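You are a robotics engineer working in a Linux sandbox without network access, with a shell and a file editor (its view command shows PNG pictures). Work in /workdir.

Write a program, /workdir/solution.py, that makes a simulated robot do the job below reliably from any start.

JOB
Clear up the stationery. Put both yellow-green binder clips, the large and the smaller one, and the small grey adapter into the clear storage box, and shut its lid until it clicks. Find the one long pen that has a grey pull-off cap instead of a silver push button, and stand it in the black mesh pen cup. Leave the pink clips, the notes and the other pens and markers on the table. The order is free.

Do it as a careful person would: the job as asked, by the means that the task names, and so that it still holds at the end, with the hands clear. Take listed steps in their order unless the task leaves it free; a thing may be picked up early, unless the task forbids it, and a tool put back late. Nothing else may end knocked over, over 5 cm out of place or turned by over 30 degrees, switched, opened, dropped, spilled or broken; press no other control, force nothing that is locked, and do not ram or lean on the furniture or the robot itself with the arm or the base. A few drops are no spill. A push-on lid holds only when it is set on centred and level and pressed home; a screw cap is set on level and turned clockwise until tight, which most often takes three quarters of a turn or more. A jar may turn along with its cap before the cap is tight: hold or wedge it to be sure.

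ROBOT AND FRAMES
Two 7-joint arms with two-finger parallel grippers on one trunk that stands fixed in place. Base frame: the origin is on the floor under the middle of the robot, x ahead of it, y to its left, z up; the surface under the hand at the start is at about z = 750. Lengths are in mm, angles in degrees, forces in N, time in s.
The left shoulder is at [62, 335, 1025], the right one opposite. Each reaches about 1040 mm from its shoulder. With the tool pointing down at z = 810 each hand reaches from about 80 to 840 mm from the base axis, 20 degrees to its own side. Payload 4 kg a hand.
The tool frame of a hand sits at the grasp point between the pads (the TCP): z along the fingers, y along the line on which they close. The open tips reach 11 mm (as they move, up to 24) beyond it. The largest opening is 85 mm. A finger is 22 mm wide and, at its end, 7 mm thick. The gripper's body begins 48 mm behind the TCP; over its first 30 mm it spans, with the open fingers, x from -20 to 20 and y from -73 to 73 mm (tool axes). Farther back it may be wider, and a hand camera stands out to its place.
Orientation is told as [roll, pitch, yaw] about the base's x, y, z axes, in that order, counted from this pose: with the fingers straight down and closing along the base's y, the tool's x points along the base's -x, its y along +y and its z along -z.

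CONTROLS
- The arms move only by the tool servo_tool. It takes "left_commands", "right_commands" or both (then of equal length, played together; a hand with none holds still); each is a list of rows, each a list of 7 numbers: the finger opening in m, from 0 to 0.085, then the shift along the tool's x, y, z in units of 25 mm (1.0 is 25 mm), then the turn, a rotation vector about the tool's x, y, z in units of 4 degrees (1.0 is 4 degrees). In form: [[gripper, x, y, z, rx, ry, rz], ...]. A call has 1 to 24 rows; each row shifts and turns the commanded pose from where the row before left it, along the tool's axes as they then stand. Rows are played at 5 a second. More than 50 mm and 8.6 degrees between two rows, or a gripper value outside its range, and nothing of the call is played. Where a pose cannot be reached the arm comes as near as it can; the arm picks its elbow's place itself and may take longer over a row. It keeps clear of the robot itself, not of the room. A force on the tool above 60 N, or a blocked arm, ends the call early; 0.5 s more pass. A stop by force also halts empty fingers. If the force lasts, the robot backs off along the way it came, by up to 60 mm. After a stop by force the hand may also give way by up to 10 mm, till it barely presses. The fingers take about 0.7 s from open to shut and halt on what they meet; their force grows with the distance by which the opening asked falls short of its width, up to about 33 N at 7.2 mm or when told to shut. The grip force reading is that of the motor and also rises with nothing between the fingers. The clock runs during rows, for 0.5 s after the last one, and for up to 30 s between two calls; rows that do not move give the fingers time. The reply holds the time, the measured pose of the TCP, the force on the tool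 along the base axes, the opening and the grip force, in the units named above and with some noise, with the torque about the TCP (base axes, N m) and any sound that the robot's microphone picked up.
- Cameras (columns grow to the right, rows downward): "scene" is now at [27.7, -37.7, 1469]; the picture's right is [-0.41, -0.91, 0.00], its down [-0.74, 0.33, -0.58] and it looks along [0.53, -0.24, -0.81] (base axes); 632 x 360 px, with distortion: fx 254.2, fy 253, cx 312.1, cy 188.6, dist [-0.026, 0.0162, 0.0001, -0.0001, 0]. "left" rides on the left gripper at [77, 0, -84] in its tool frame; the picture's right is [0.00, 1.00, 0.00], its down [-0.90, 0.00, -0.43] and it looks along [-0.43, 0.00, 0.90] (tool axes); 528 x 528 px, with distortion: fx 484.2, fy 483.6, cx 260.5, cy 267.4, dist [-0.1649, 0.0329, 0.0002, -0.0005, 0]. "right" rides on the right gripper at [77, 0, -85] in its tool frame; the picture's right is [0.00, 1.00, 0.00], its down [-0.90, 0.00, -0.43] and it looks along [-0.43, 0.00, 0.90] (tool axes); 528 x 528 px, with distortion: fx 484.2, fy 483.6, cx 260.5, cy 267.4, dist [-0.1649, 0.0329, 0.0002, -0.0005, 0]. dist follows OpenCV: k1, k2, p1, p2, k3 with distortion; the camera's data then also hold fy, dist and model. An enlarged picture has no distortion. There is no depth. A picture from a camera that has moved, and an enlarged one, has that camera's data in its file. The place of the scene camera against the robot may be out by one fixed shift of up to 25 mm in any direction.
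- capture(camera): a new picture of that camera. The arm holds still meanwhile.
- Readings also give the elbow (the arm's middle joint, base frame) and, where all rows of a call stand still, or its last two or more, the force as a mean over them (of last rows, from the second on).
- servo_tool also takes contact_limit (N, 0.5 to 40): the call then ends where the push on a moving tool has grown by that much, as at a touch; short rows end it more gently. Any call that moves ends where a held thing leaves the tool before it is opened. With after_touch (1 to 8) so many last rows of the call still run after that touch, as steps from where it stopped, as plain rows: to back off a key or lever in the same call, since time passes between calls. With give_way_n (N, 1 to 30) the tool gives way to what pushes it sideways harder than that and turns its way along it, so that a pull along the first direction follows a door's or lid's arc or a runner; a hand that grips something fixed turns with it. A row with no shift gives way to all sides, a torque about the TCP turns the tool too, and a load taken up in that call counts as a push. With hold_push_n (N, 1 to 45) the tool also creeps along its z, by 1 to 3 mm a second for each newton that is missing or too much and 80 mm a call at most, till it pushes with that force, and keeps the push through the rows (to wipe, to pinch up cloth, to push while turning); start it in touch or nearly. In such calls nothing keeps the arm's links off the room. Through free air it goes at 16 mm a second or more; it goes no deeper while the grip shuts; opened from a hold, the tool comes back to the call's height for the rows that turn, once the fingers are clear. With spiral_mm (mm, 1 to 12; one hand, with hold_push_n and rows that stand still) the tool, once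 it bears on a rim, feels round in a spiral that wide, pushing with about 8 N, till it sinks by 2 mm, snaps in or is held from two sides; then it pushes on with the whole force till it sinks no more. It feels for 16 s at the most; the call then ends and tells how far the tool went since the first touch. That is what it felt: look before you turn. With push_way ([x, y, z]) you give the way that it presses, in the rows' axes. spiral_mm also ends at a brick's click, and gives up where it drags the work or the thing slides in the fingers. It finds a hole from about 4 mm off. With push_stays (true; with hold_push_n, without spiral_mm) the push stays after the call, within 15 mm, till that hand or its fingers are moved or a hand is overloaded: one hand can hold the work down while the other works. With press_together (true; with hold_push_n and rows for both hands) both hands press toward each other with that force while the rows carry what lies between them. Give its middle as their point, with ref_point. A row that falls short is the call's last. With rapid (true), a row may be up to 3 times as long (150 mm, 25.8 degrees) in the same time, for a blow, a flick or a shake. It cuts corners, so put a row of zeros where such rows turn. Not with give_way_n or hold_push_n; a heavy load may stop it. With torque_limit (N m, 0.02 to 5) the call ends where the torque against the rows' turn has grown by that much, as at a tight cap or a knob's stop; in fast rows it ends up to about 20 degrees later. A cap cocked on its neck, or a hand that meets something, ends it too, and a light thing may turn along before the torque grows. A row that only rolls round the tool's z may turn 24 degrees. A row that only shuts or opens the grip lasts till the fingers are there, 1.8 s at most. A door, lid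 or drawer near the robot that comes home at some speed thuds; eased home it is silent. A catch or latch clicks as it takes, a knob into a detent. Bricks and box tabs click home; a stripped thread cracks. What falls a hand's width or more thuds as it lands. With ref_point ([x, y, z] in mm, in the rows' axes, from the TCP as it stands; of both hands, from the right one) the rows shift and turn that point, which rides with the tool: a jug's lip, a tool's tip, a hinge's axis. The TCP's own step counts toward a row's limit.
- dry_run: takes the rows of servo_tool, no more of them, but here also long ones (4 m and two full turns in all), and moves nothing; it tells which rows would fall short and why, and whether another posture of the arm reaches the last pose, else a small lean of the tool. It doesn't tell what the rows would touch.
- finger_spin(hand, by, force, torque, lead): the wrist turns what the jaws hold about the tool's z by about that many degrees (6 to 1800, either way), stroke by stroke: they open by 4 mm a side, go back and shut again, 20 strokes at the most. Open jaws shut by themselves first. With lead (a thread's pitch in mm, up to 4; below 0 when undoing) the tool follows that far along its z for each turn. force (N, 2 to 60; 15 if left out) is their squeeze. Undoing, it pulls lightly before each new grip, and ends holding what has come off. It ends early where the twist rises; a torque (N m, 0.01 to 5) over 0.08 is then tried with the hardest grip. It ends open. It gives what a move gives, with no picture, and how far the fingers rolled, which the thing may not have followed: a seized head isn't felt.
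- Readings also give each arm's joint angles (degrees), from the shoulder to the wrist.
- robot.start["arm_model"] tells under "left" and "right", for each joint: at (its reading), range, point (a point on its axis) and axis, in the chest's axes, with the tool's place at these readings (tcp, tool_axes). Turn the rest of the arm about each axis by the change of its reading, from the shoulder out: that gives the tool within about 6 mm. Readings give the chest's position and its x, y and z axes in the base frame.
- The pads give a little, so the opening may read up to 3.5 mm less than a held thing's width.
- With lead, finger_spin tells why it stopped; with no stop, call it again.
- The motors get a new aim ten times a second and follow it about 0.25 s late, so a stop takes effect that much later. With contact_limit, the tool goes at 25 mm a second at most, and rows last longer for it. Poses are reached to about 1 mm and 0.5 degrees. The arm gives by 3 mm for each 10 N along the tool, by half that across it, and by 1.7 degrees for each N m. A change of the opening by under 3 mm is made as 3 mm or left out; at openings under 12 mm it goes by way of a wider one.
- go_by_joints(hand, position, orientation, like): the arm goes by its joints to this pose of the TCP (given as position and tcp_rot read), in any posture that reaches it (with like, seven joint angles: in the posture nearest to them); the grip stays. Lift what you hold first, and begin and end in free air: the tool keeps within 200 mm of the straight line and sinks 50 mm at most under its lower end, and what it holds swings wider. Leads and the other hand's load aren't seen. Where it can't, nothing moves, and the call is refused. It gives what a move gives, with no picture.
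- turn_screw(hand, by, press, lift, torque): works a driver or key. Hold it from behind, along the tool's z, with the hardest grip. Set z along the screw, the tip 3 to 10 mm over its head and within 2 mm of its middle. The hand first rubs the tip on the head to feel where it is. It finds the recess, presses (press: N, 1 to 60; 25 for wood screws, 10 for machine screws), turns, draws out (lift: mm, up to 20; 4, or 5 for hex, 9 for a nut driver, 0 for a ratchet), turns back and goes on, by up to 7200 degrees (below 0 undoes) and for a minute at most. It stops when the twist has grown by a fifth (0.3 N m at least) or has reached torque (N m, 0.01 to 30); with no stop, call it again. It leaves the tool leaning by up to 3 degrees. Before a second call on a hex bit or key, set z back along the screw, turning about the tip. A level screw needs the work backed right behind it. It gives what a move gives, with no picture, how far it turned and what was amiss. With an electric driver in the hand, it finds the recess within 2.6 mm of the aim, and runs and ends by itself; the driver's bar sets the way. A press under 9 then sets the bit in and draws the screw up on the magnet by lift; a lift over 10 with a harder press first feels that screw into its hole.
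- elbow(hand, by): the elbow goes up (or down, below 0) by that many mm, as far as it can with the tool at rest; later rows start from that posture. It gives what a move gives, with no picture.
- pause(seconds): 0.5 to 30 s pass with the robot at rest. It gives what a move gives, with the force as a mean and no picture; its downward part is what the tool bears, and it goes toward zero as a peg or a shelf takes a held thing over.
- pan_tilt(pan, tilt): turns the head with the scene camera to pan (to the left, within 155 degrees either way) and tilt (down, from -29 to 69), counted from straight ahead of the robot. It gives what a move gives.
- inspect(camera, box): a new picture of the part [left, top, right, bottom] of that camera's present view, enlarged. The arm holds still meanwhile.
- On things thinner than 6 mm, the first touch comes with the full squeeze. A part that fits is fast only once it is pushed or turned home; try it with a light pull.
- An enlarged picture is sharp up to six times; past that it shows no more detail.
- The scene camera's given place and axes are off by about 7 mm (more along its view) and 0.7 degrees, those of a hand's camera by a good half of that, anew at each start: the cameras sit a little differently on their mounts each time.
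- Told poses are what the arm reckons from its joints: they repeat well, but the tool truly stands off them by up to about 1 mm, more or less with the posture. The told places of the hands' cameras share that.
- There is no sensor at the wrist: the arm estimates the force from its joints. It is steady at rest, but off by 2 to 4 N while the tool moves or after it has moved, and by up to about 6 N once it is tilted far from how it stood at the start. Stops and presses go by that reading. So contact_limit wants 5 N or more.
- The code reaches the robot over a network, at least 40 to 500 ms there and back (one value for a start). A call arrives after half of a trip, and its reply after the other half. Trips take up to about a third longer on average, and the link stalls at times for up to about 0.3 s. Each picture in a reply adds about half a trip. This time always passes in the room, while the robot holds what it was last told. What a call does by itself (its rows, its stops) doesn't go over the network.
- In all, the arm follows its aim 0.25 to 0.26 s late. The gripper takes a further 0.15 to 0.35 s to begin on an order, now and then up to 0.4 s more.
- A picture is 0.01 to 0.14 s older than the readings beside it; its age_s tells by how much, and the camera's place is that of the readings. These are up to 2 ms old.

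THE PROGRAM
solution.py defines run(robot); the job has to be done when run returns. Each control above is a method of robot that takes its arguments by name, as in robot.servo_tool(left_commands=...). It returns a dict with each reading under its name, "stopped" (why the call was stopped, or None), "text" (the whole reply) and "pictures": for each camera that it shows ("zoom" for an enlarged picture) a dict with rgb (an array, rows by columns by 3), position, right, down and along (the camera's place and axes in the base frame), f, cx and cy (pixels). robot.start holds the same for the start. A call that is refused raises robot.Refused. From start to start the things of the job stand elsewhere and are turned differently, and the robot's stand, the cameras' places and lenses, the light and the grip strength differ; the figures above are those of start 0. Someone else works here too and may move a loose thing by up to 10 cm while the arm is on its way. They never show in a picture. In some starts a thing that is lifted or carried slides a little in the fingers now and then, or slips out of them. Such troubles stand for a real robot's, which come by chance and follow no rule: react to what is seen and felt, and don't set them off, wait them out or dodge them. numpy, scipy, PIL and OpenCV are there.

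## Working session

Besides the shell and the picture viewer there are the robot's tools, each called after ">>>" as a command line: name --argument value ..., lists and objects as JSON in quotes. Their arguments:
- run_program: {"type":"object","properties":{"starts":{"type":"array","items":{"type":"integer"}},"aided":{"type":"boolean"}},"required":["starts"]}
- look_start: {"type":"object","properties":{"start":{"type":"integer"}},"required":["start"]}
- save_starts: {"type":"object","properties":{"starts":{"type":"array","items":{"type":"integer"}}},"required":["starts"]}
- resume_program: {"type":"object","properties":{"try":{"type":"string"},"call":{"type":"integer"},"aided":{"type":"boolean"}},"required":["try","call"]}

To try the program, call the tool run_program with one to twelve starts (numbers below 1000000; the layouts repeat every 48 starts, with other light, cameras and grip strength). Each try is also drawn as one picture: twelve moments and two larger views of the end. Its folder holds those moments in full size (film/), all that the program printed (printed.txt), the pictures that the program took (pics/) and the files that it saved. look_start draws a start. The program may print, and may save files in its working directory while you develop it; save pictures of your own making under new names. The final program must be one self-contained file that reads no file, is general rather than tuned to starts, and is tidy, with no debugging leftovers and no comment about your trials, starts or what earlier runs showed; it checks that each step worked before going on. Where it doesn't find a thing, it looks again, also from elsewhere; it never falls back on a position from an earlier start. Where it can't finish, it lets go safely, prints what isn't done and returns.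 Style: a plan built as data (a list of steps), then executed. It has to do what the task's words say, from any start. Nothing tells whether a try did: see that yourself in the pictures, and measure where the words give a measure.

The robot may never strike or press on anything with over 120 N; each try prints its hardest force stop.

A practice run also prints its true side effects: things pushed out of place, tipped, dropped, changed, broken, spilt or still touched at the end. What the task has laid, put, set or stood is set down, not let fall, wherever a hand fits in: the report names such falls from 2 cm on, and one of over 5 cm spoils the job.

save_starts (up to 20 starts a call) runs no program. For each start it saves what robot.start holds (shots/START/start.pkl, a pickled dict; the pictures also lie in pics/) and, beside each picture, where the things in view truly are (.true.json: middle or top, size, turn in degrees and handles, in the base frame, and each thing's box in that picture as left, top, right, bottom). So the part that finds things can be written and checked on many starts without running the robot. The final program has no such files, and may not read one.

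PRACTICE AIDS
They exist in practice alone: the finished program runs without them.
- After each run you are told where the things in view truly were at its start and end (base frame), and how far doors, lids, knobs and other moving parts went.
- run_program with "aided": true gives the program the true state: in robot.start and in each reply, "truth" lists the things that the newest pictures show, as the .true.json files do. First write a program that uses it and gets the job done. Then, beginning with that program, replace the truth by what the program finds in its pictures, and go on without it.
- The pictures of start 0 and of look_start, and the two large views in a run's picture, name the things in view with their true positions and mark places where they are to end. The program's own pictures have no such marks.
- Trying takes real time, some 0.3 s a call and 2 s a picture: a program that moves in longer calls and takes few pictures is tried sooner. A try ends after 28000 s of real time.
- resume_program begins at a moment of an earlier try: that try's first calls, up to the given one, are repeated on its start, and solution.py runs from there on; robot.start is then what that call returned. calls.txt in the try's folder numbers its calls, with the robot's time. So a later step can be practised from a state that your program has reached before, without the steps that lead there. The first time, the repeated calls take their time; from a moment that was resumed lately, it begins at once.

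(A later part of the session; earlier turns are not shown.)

View /workdir/viz/m0.png

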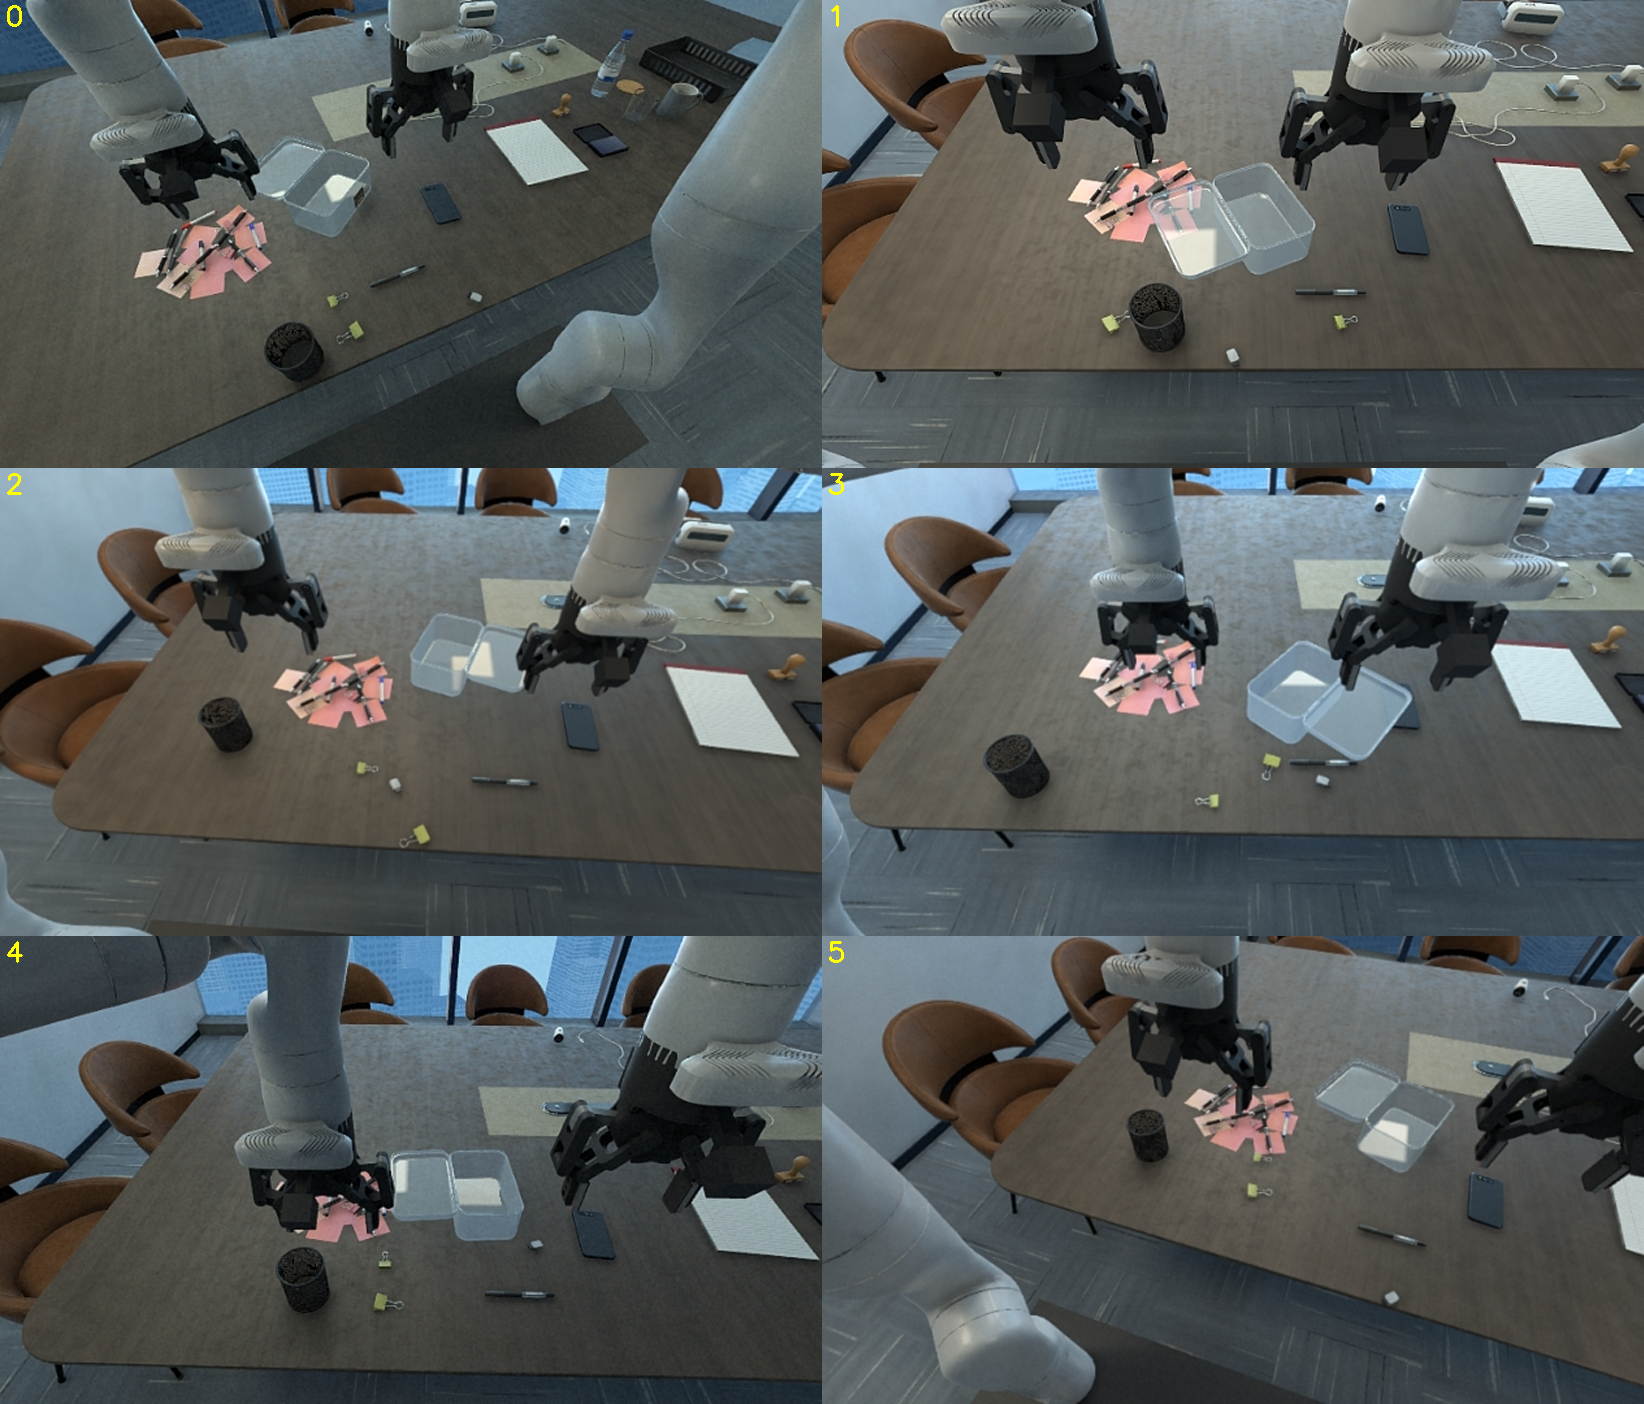

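View /workdir/viz/m6.png

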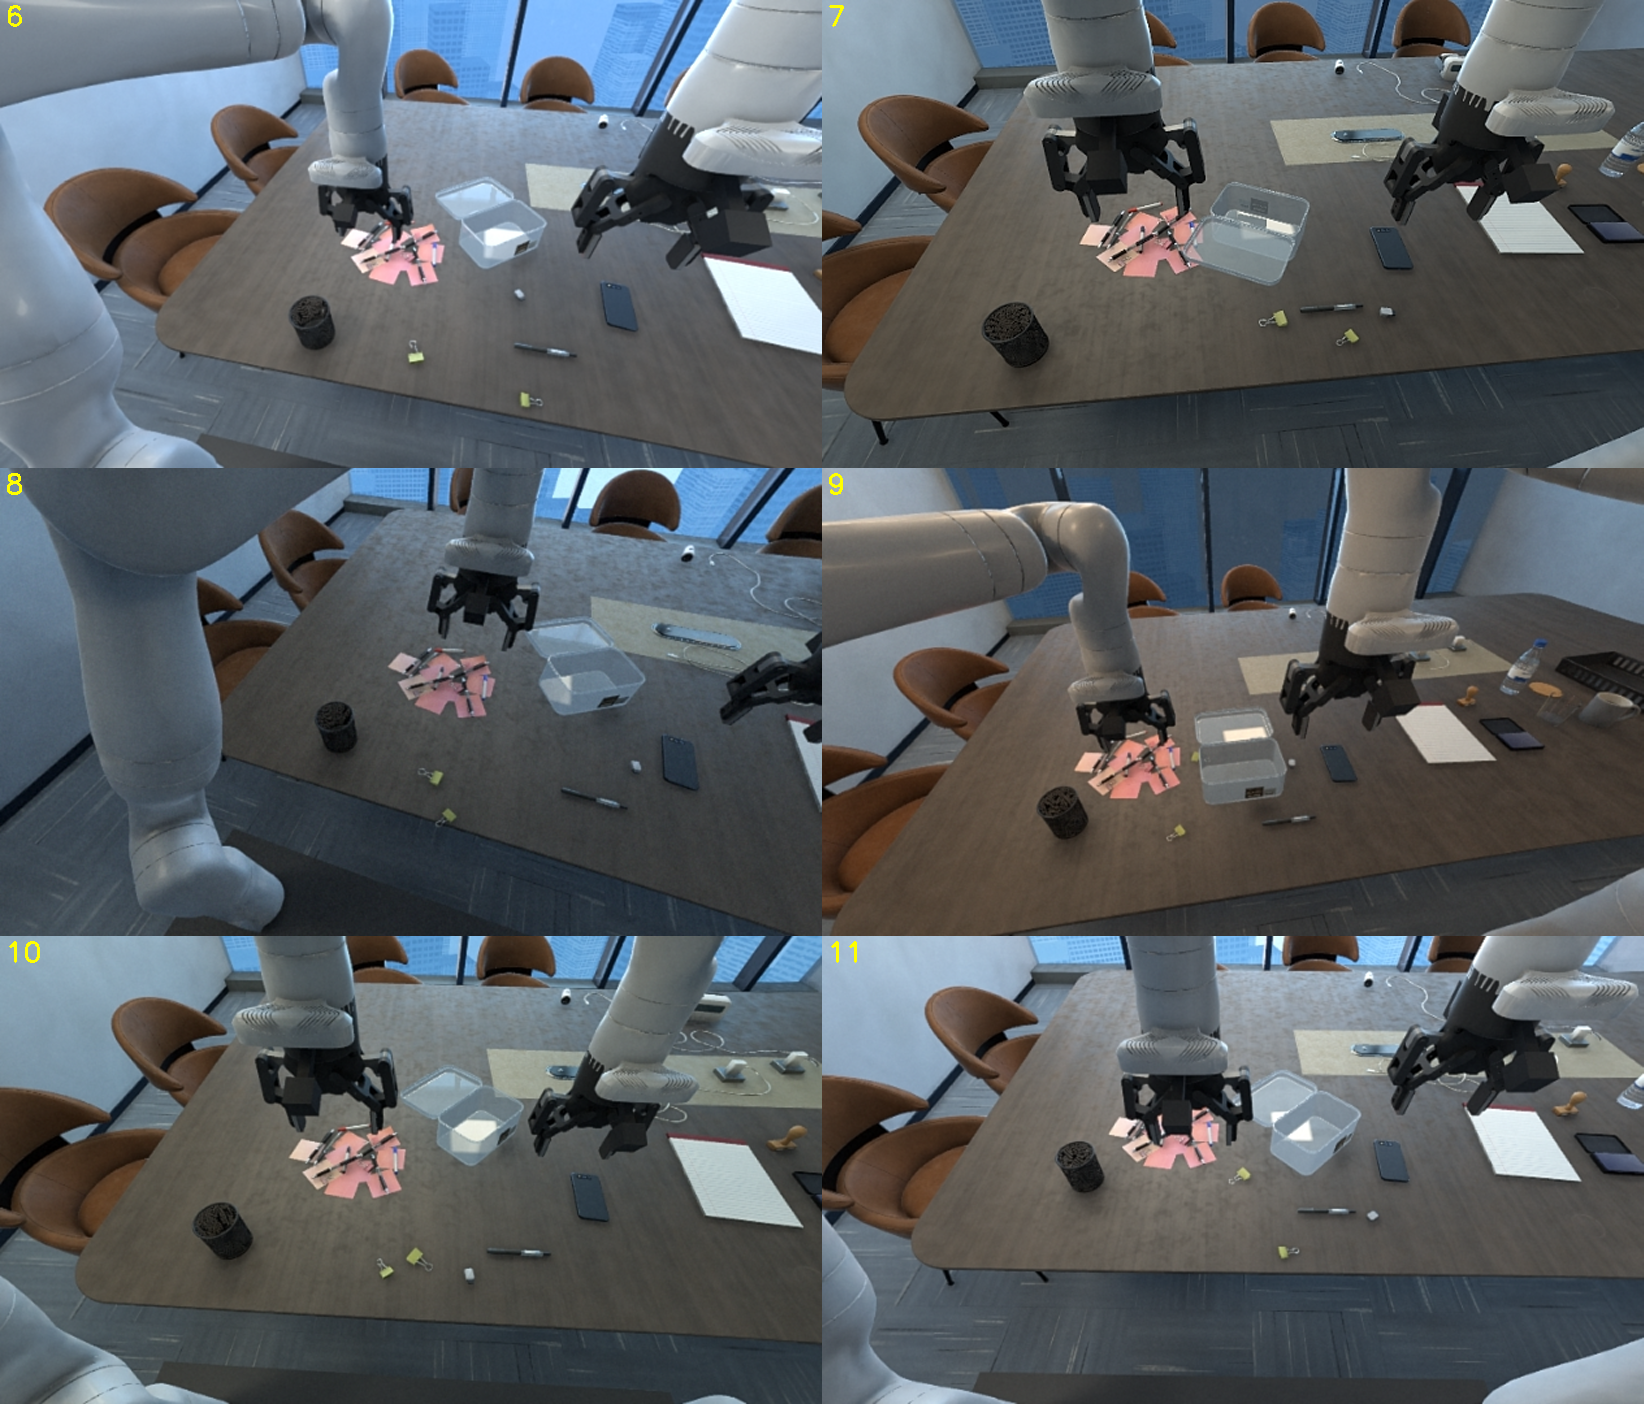

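View /workdir/viz/m12.png

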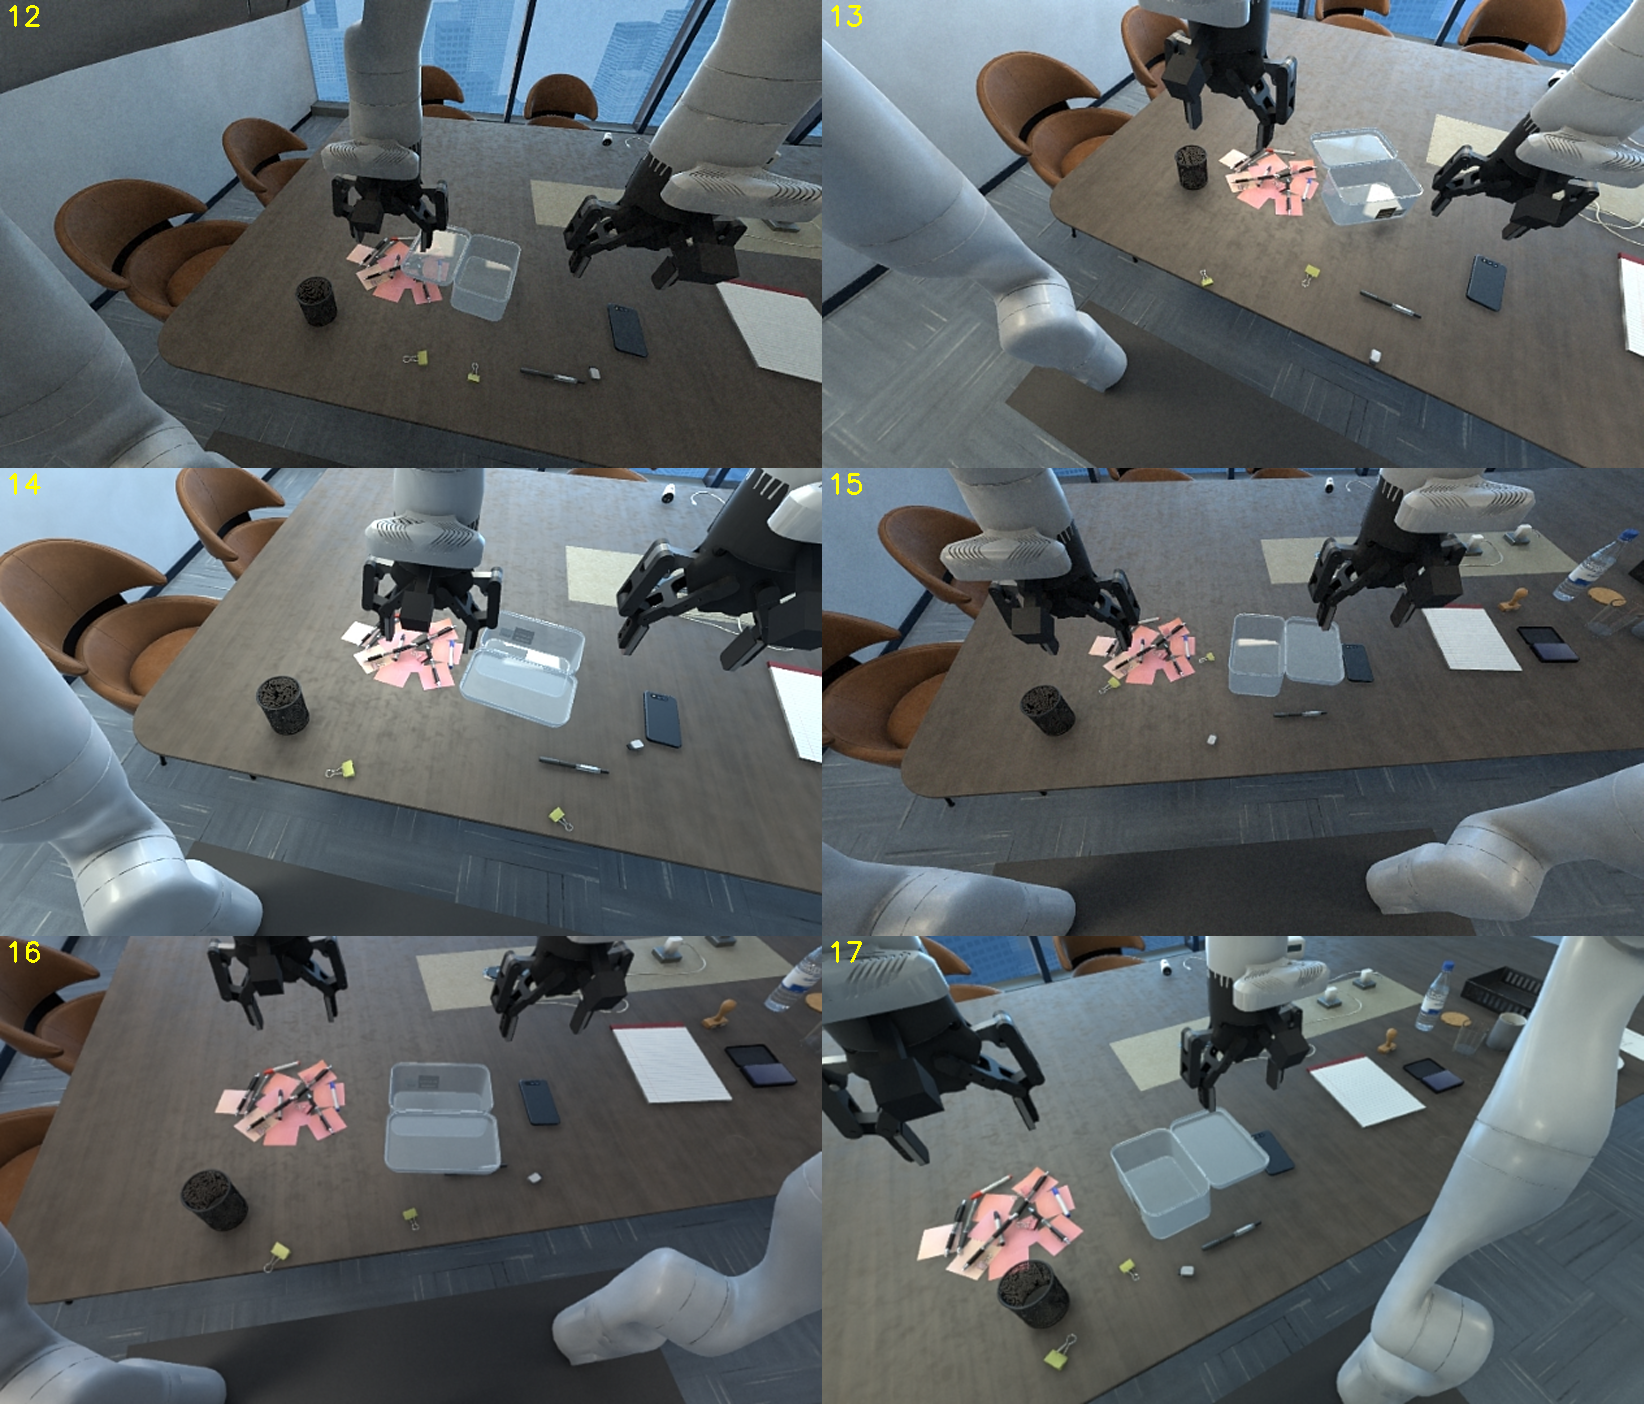

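View /workdir/viz/m18.png

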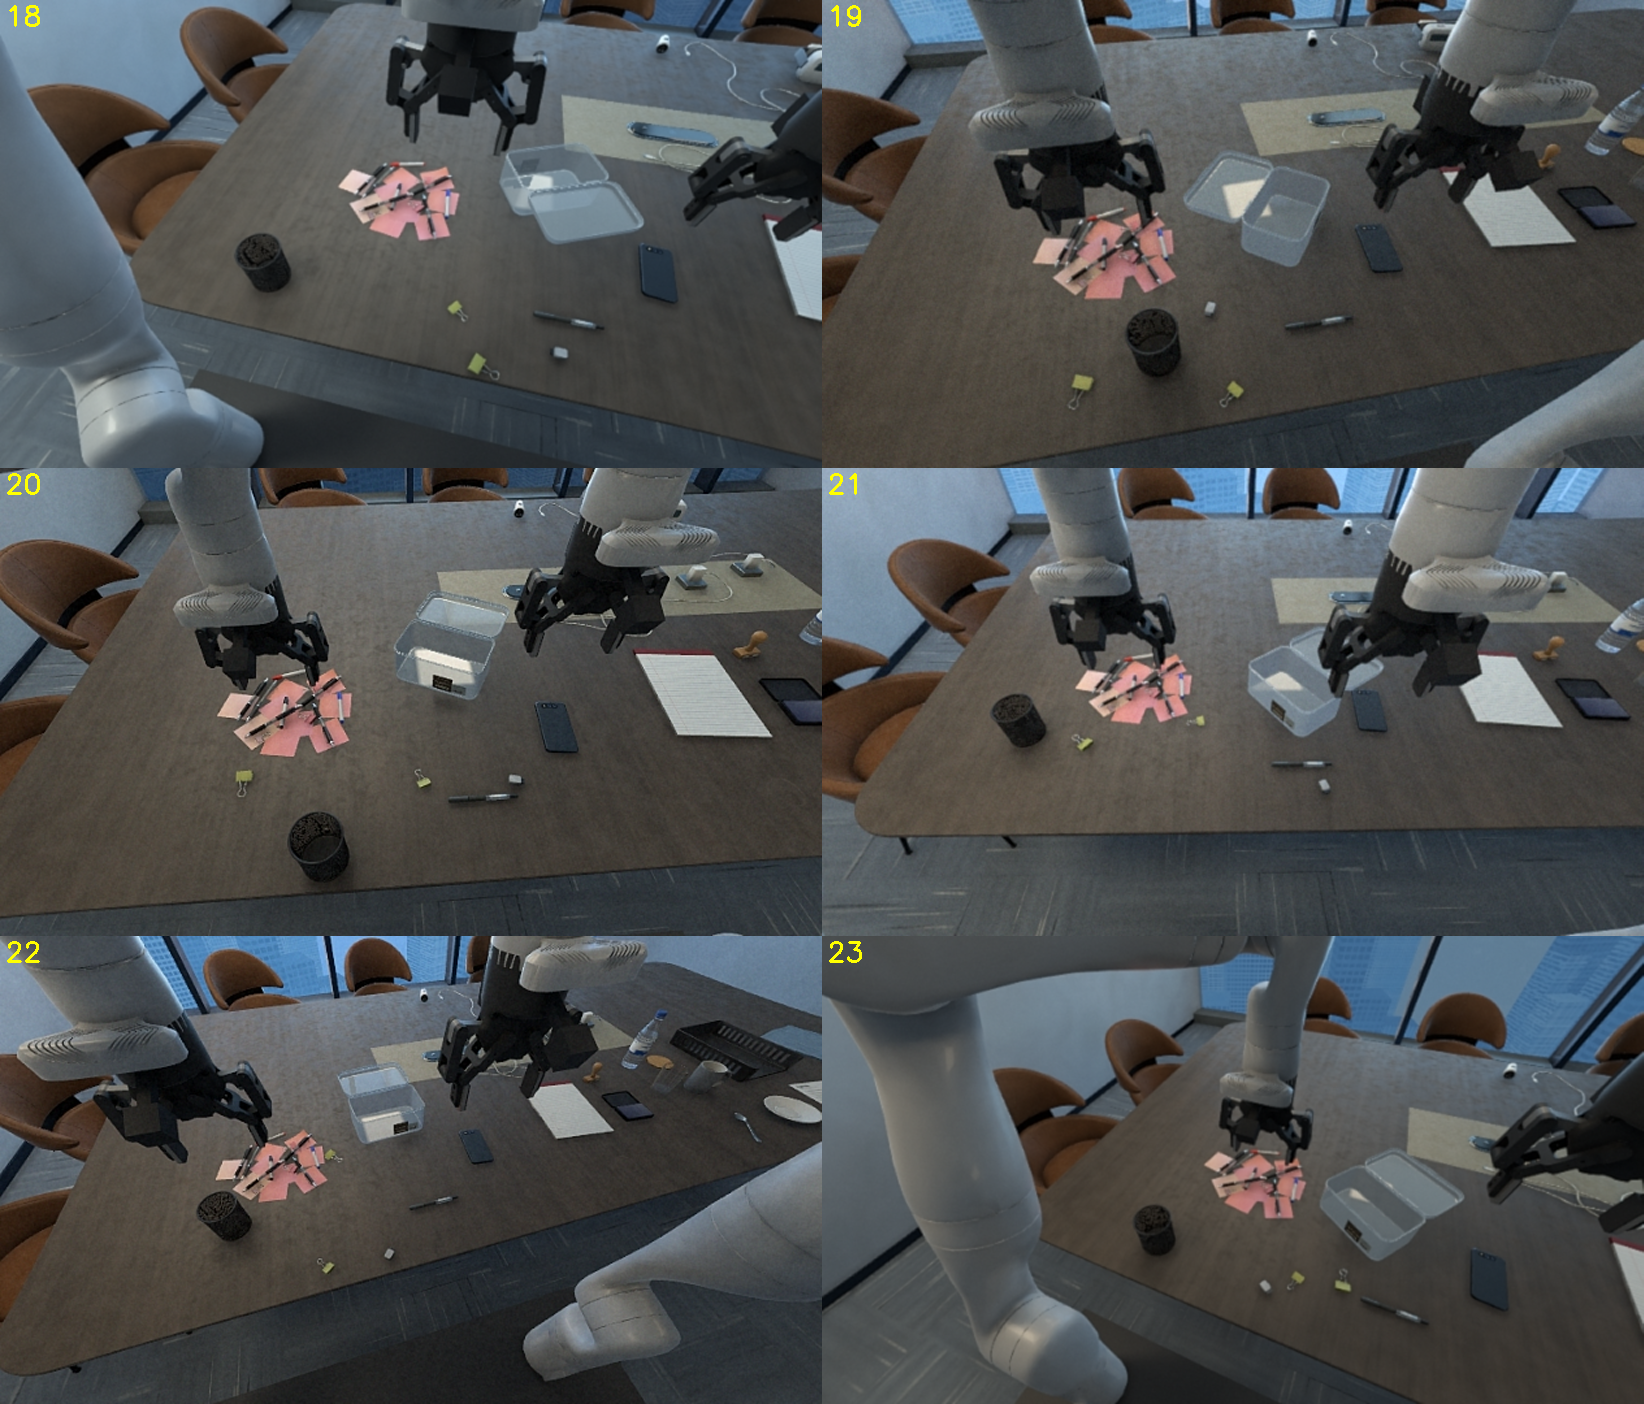

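View /workdir/viz/m24.png

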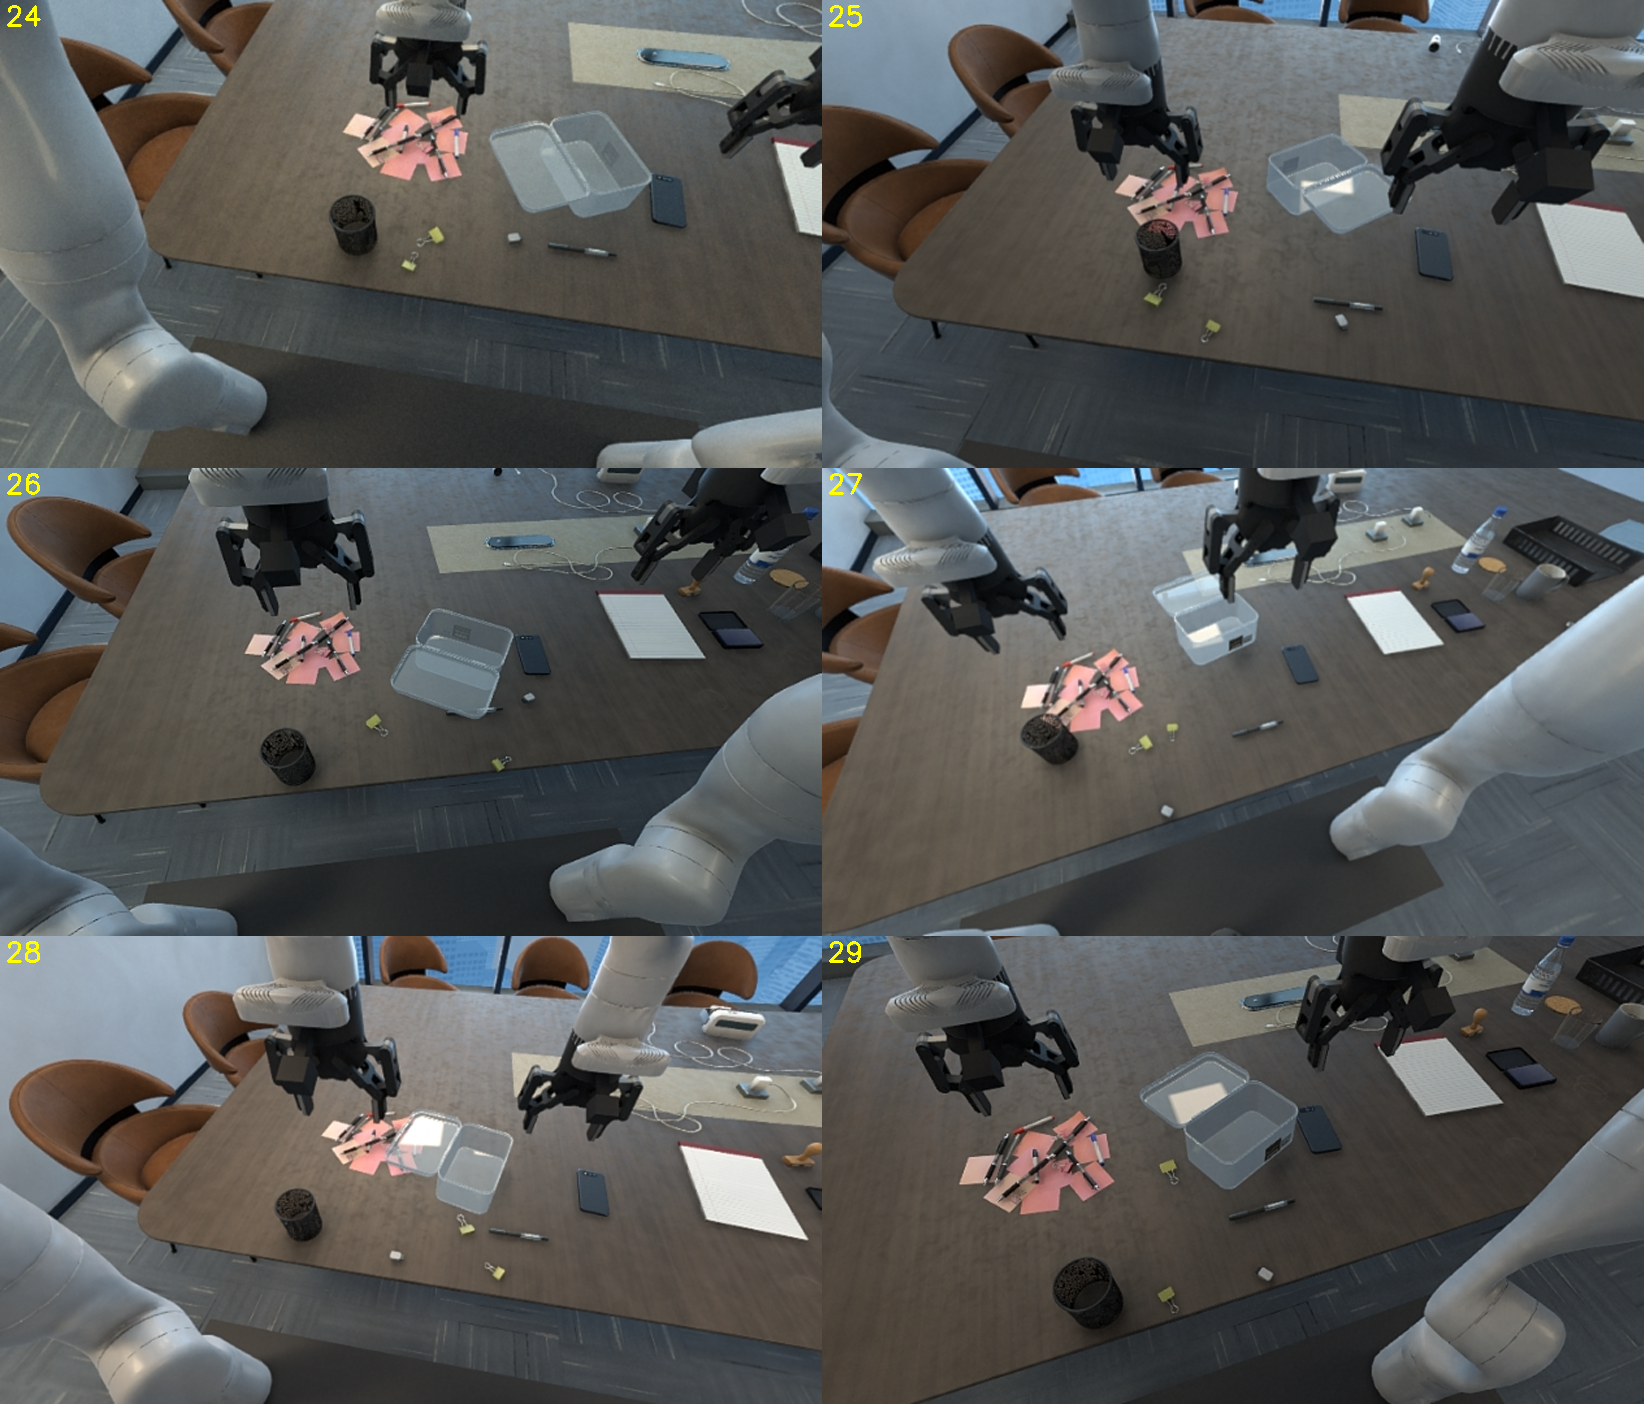

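```bash
cd /workdir; cat > dev/lib0.py <<'E'
import numpy as np, cv2, time, pickle
from scipy.spatial.transform import Rotation as Rot
R0=np.diag([-1.,1,-1])
def rpy2R(r): return Rot.from_euler('xyz',r,degrees=True).as_matrix()@R0
def R2rpy(R): return Rot.from_matrix(R@R0).as_euler('xyz',degrees=True)
class H:
    def __init__(s,robot,side):
        s.r=robot; s.side=side; s.take(robot.start); s.grip=min(85,robot.start[side+'_width'])
    def take(s,rep):
        s.rep=rep; s.p=np.array(rep[s.side+'_position'],float); s.R=rpy2R(rep[s.side+'_tcp_rot'])
    def rows(s,way,step=45,turn=8,grip=None):
        p,R=s.p,s.R; out=[]
        g=(s.grip if grip is None else grip)/1000
        for q,Q in way:
            q=np.array(q,float)
            rv=Rot.from_matrix(R.T@Q).as_rotvec(degrees=True)
            n=max(1,int(np.ceil(max(np.linalg.norm(q-p)/step,np.linalg.norm(rv)/turn))))
            d=(q-p)/n
            for i in range(n):
                out.append([g,*(R.T@d/25),*(rv/n/4)]); R=R@Rot.from_rotvec(rv/n,degrees=True).as_matrix()
            p=q
        return [[float(v) for v in r] for r in out]
    def move(s,way,step=45,turn=8,grip=None,say=True,**kw):
        rows=s.rows(way,step,turn,grip)
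        if grip is not None: s.grip=grip
        for i in range(0,len(rows),24):
            t=time.time()
            rep=s.r.servo_tool(**{s.side+'_commands':rows[i:i+24]},**kw); s.take(rep)
            if say: print('move',s.side,np.round(way[-1][0],1),'->',s.p,rep[s.side+'_tcp_rot'],'F',rep[s.side+'_force'],'w',rep[s.side+'_width'],'stop',rep['stopped'],'t',rep['clock'],'real %.1f'%(time.time()-t),list(rep.get('pictures',{})),{k:v for k,v in rep.items() if 'sound' in k or 'heard' in k})
            if rep['stopped']: break
        return rep
    def setgrip(s,g,n=2):
        s.grip=g
        rep=s.r.servo_tool(**{s.side+'_commands':[[g/1000,0,0,0,0,0,0]]*n}); s.take(rep)
        print('grip',g,rep[s.side+'_width'],rep[s.side+'_gripper_force'],rep[s.side+'_force'])
        return rep
    def goj(s,p,R,like=None):
        kw={} if like is None else {'like':[float(v) for v in like]}
        rep=s.r.go_by_joints(hand=s.side,position=[float(v) for v in p],orientation=[float(v) for v in R2rpy(R)],**kw); s.take(rep)
        print('goj',s.side,np.round(p),s.p,rep[s.side+'_joint angles'],rep['stopped'],rep['clock'])
        return rep
E
cat dev/lib0.py - > solution.py <<'E'
def run(robot):
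    print([a for a in dir(robot) if not a.startswith('_')])
    L,Rr=H(robot,'left'),H(robot,'right')
    T={t['name']:t for t in robot.start['truth']} if isinstance(robot.start['truth'],list) else robot.start['truth']
    print(type(robot.start['truth']), list(T))
    t=time.time()
    rep=L.move([([350,450,1100],rpy2R([0,0,0]))]); print(rep['text']); print(rep.keys())
    t=time.time(); rep=robot.pan_tilt(pan=0,tilt=55); print(time.time()-t,rep['text'],list(rep['pictures']))
    t=time.time(); rep=robot.dry_run(right_commands=[[0.085,-20,0,0,0,0,0],[0.085,0,0,10,0,0,0]]); print(time.time()-t,rep)
    try:
        t=time.time(); rep=robot.dry_run(right_commands=[[0.085,0,0,0,0,0,30],[0.085,0,0,0,0,0,-60]]); print(time.time()-t,rep)
    except robot.Refused as e: print('ref',e)
    Rr.move([([420,-185,900],rpy2R([0,0,0]))])
    Rr.move([([700,-109,1000],rpy2R([0,0,0]))])
    t=time.time(); rep=robot.capture(camera='right'); print(time.time()-t,rep['text'],list(rep['pictures']))
    t=time.time(); rep=robot.inspect(camera='right',box=[100,100,400,400]); print(time.time()-t,rep['text'],{k:(v if k!='rgb' else v.shape) for k,v in rep['pictures']['zoom'].items()})
    Rr.move([([350,-450,1100],rpy2R([0,0,0]))])
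    t=time.time(); rep=robot.inspect(camera='scene',box=[216,80,416,230]); print(time.time()-t,rep['text'],{k:(v if k!='rgb' else v.shape) for k,v in rep['pictures']['zoom'].items()})
    t=time.time(); rep=robot.inspect(camera='scene',box=[116,40,516,330]); print(time.time()-t,rep['text'],{k:(v if k!='rgb' else v.shape) for k,v in rep['pictures']['zoom'].items()})
    t=time.time(); rep=robot.pause(seconds=0.5); print(time.time()-t,rep['text'])
    t=time.time(); Rr.goj([400,-300,1050],rpy2R([0,0,90])); print(time.time()-t)
E
```

```text
(no output)
```

>>> run_program --starts '[0]' --aided true

```text
start 0: the program ran to its end; ended at 33 s after 13 calls; force stops 0; side effects: none; picture: runs/003_start0/film.png
truly, at the start (base frame, mm): large binder clip middle [332.0, -43.0, 754.0], turned 98.0 degrees; storage box middle [717.0, -109.0, 798.0], turned 41.0 degrees; medium binder clip middle [421.0, -16.0, 753.0], turned -85.0 degrees; adapter middle [294.0, -317.0, 756.0], turned -141.0 degrees; storage box lid middle [826.0, -14.0, 827.0], turned to 182.3 degrees (shut 0.0, open 182.0); capped pen middle [420.0, -185.0, 755.0], turned 0.0 degrees; pen cup middle [317.0, 80.0, 799.0], turned -150.0 degrees; medium green clip jaw middle [421.0, -17.0, 756.0], turned to -0.0 degrees (shut 0.0, open 36.0); black pen button middle [572.0, 128.0, 756.0], slid to -0.0 (shut 0.0, open 7.0); upper medium green clip handle middle [423.0, -40.0, 754.0], turned to -0.0 degrees (shut 0.0, open 163.0); lower medium green clip handle middle [423.0, -40.0, 751.0], turned to -0.0 degrees (shut 0.0, open 163.0); upper large green clip handle middle [327.0, -13.0, 754.0], turned to -0.0 degrees (shut 0.0, open 162.0); lower large green clip handle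 middle [327.0, -13.0, 752.0], turned to -0.0 degrees (shut 0.0, open 162.0); large green clip jaw middle [331.0, -41.0, 758.0], turned to -0.0 degrees (shut 0.0, open 36.0); memo note middle [607.0, 143.0, 750.0], its own corners [[588.0, 93.0, 750.0], [658.0, 124.0, 750.0], [627.0, 193.0, 750.0], [557.0, 163.0, 750.0]], 100% lying open; gel pen middle [638.0, 158.0, 755.0], turned 113.0 degrees
truly, at the end (base frame, mm): large binder clip middle [332.0, -43.0, 754.0], turned 98.0 degrees; storage box middle [717.0, -109.0, 798.0], turned 41.0 degrees; medium binder clip middle [421.0, -16.0, 753.0], turned -85.0 degrees; adapter middle [294.0, -317.0, 756.0], turned -141.0 degrees; storage box lid middle [826.0, -14.0, 827.0], turned to 182.3 degrees (shut 0.0, open 182.0); capped pen middle [420.0, -185.0, 755.0], turned 0.0 degrees; pen cup middle [317.0, 80.0, 799.0], turned -150.0 degrees; pen cap middle [421.0, -129.0, 755.0], turned 0.0 degrees; phone middle [590.0, -382.0, 754.0], turned 84.0 degrees; upper medium green clip handle middle [423.0, -40.0, 754.0], turned to -0.0 degrees (shut 0.0, open 163.0); large green clip jaw middle [331.0, -41.0, 758.0], turned to -0.0 degrees (shut 0.0, open 36.0); lower medium green clip handle middle [423.0, -40.0, 751.0], turned to -0.0 degrees (shut 0.0, open 163.0); medium green clip jaw middle [421.0, -17.0, 756.0], turned to -0.0 degrees (shut 0.0, open 36.0); upper large green clip handle middle [327.0, -13.0, 754.0], turned to -0.0 degrees (shut 0.0, open 162.0); lower large green clip handle middle [327.0, -13.0, 752.0], turned to -0.0 degrees (shut 0.0, open 162.0); black pen refill middle [610.0, 331.0, 753.0], slid to -0.0 (shut 0.0, open 7.0)
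truly, parts that move: storage box lid turns from 0 (shut) to 182 (open) degrees: 182.3 at the start, 182.3 to 182.3 on the way, 182.3 at the end; medium green clip jaw turns from 0 (shut) to 36 (open) degrees: -0 at the start, -0 to -0 on the way, -0 at the end; black pen button slides from 0 (shut) to 7 (open) mm: -0 at the start, -0 to -0 on the way, -0 at the end; upper medium green clip handle turns from 0 (shut) to 163 (open) degrees: -0 at the start, -0 to -0 on the way, -0 at the end; lower medium green clip handle turns from 0 (shut) to 163 (open) degrees: -0 at the start, -0 to -0 on the way, -0 at the end; upper large green clip handle turns from 0 (shut) to 162 (open) degrees: -0 at the start, -0 to -0 on the way, -0 at the end; lower large green clip handle turns from 0 (shut) to 162 (open) degrees: -0 at the start, -0 to -0 on the way, -0 at the end; large green clip jaw turns from 0 (shut) to 36 (open) degrees: -0 at the start, -0 to -0 on the way, -0 at the end
ill', 'centre': [610.0, 331.0, 753.0], 'moves': 'slides', 'axis': [-0.5, 0.85, -0.13], 'now': -0.0, 'shut_open': [0.0, 7.0]}], 'pictures': {}}
move right [ 420 -185  900] -> [ 419.8 -184.   899.6] [-0.1, 0.0, 0.0] F [0.7, 0.5, -0.4] w 85.3 stop None t 9.3 real 1.4 [] {}
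move right [ 700 -109 1000] -> [ 700.1 -110.1  999.9] [0.0, -0.1, -0.2] F [0.3, -0.2, -0.3] w 85.3 stop None t 12.5 real 2.1 [] {}
1.3331563472747803 taken ['right']
0.9691987037658691 1.69 times; it has an f, cx and cy of its own {'position': array([ 622.6, -109.7, 1084.6]), 'right': array([ 2.7e-03,  1.0e+00, -6.0e-04]), 'down': array([ 0.9017, -0.0021,  0.4325]), 'along': array([ 0.4325, -0.0017, -0.9017]), 'f': 820.7, 'cx': 282.8, 'cy': 295.6, 'age_s': 0.032, 'rgb': (528, 528, 3)}
move right [ 350 -450 1100] -> [ 351.5 -451.  1101.6] [0.0, -0.2, 0.6] F [-0.4, 0.4, -0.4] w 85.3 stop None t 18.1 real 2.8 [] {}
0.9947946071624756 2.36 times; it has an f, cx and cy of its own {'position': array([ 3.5200e+01, -1.0000e-01,  1.4684e+03]), 'right': array([-0.0014, -1.    ,  0.    ]), 'down': array([-0.8182,  0.0011, -0.5749]), 'along': array([ 5.749e-01, -8.000e-04, -8.182e-01]), 'f': 599.0, 'cx': 306.5, 'cy': 258.9, 'age_s': 0.023, 'rgb': (357, 632, 3)}
0.9712390899658203 1.21 times; it has an f, cx and cy of its own {'position': array([ 3.5300e+01, -1.0000e-01,  1.4684e+03]), 'right': array([-0.0014, -1.    ,  0.    ]), 'down': array([-0.8182,  0.0011, -0.5749]), 'along': array([ 5.749e-01, -8.000e-04, -8.182e-01]), 'f': 308.7, 'cx': 311.0, 'cy': 183.1, 'age_s': 0.037, 'rgb': (357, 632, 3)}
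0.8357391357421875 clock: 20.9
left_position: [350.1, 449.5, 1099.3]
left_tcp_rot: [0.0, 0.0, 0.0]
left_force: [0.2, 0.3, 0.6]
left_mean force: [0.2, 0.53, 0.65]
left_ft_torque: [0.16, -0.12, -0.07]
left_width: 85.3
left_gripper_force: 0.1
left_joint angles: [-92.4, 25.2, -99.9, 95.0, 24.8, 89.6, 171.4]
left_elbow: [40.0, 502.9, 1408.0]
right_position: [351.6, -451.3, 1101.5]
right_tcp_rot: [-0.1, 0.0, 0.4]
right_force: [-0.6, -0.4, -0.1]
right_mean force: [-0.7, -0.33, -0.12]
right_ft_torque: [0.11, -0.1, 0.1]
right_width: 85.3
right_gripper_force: 0.1
right_joint angles: [-92.9, 23.0, -97.4, 94.3, 22.8, 88.9, 174.9]
right_elbow: [39.1, -488.1, 1415.0]
chest position: [0.2, -0.0, 1024.7]
chest axes: [[1.0, 0.0, 0.0], [0.0, 1.0, 0.0], [0.0, 0.0, 1.0]]
head pan, tilt: [-0.1, 54.9]
goj right [ 400 -300 1050] [ 400.  -300.  1050.5] [-117.0, -40.7, -72.5, 98.9, -38.6, 94.2, -43.9] None 33.1
6.6269190311431885
```

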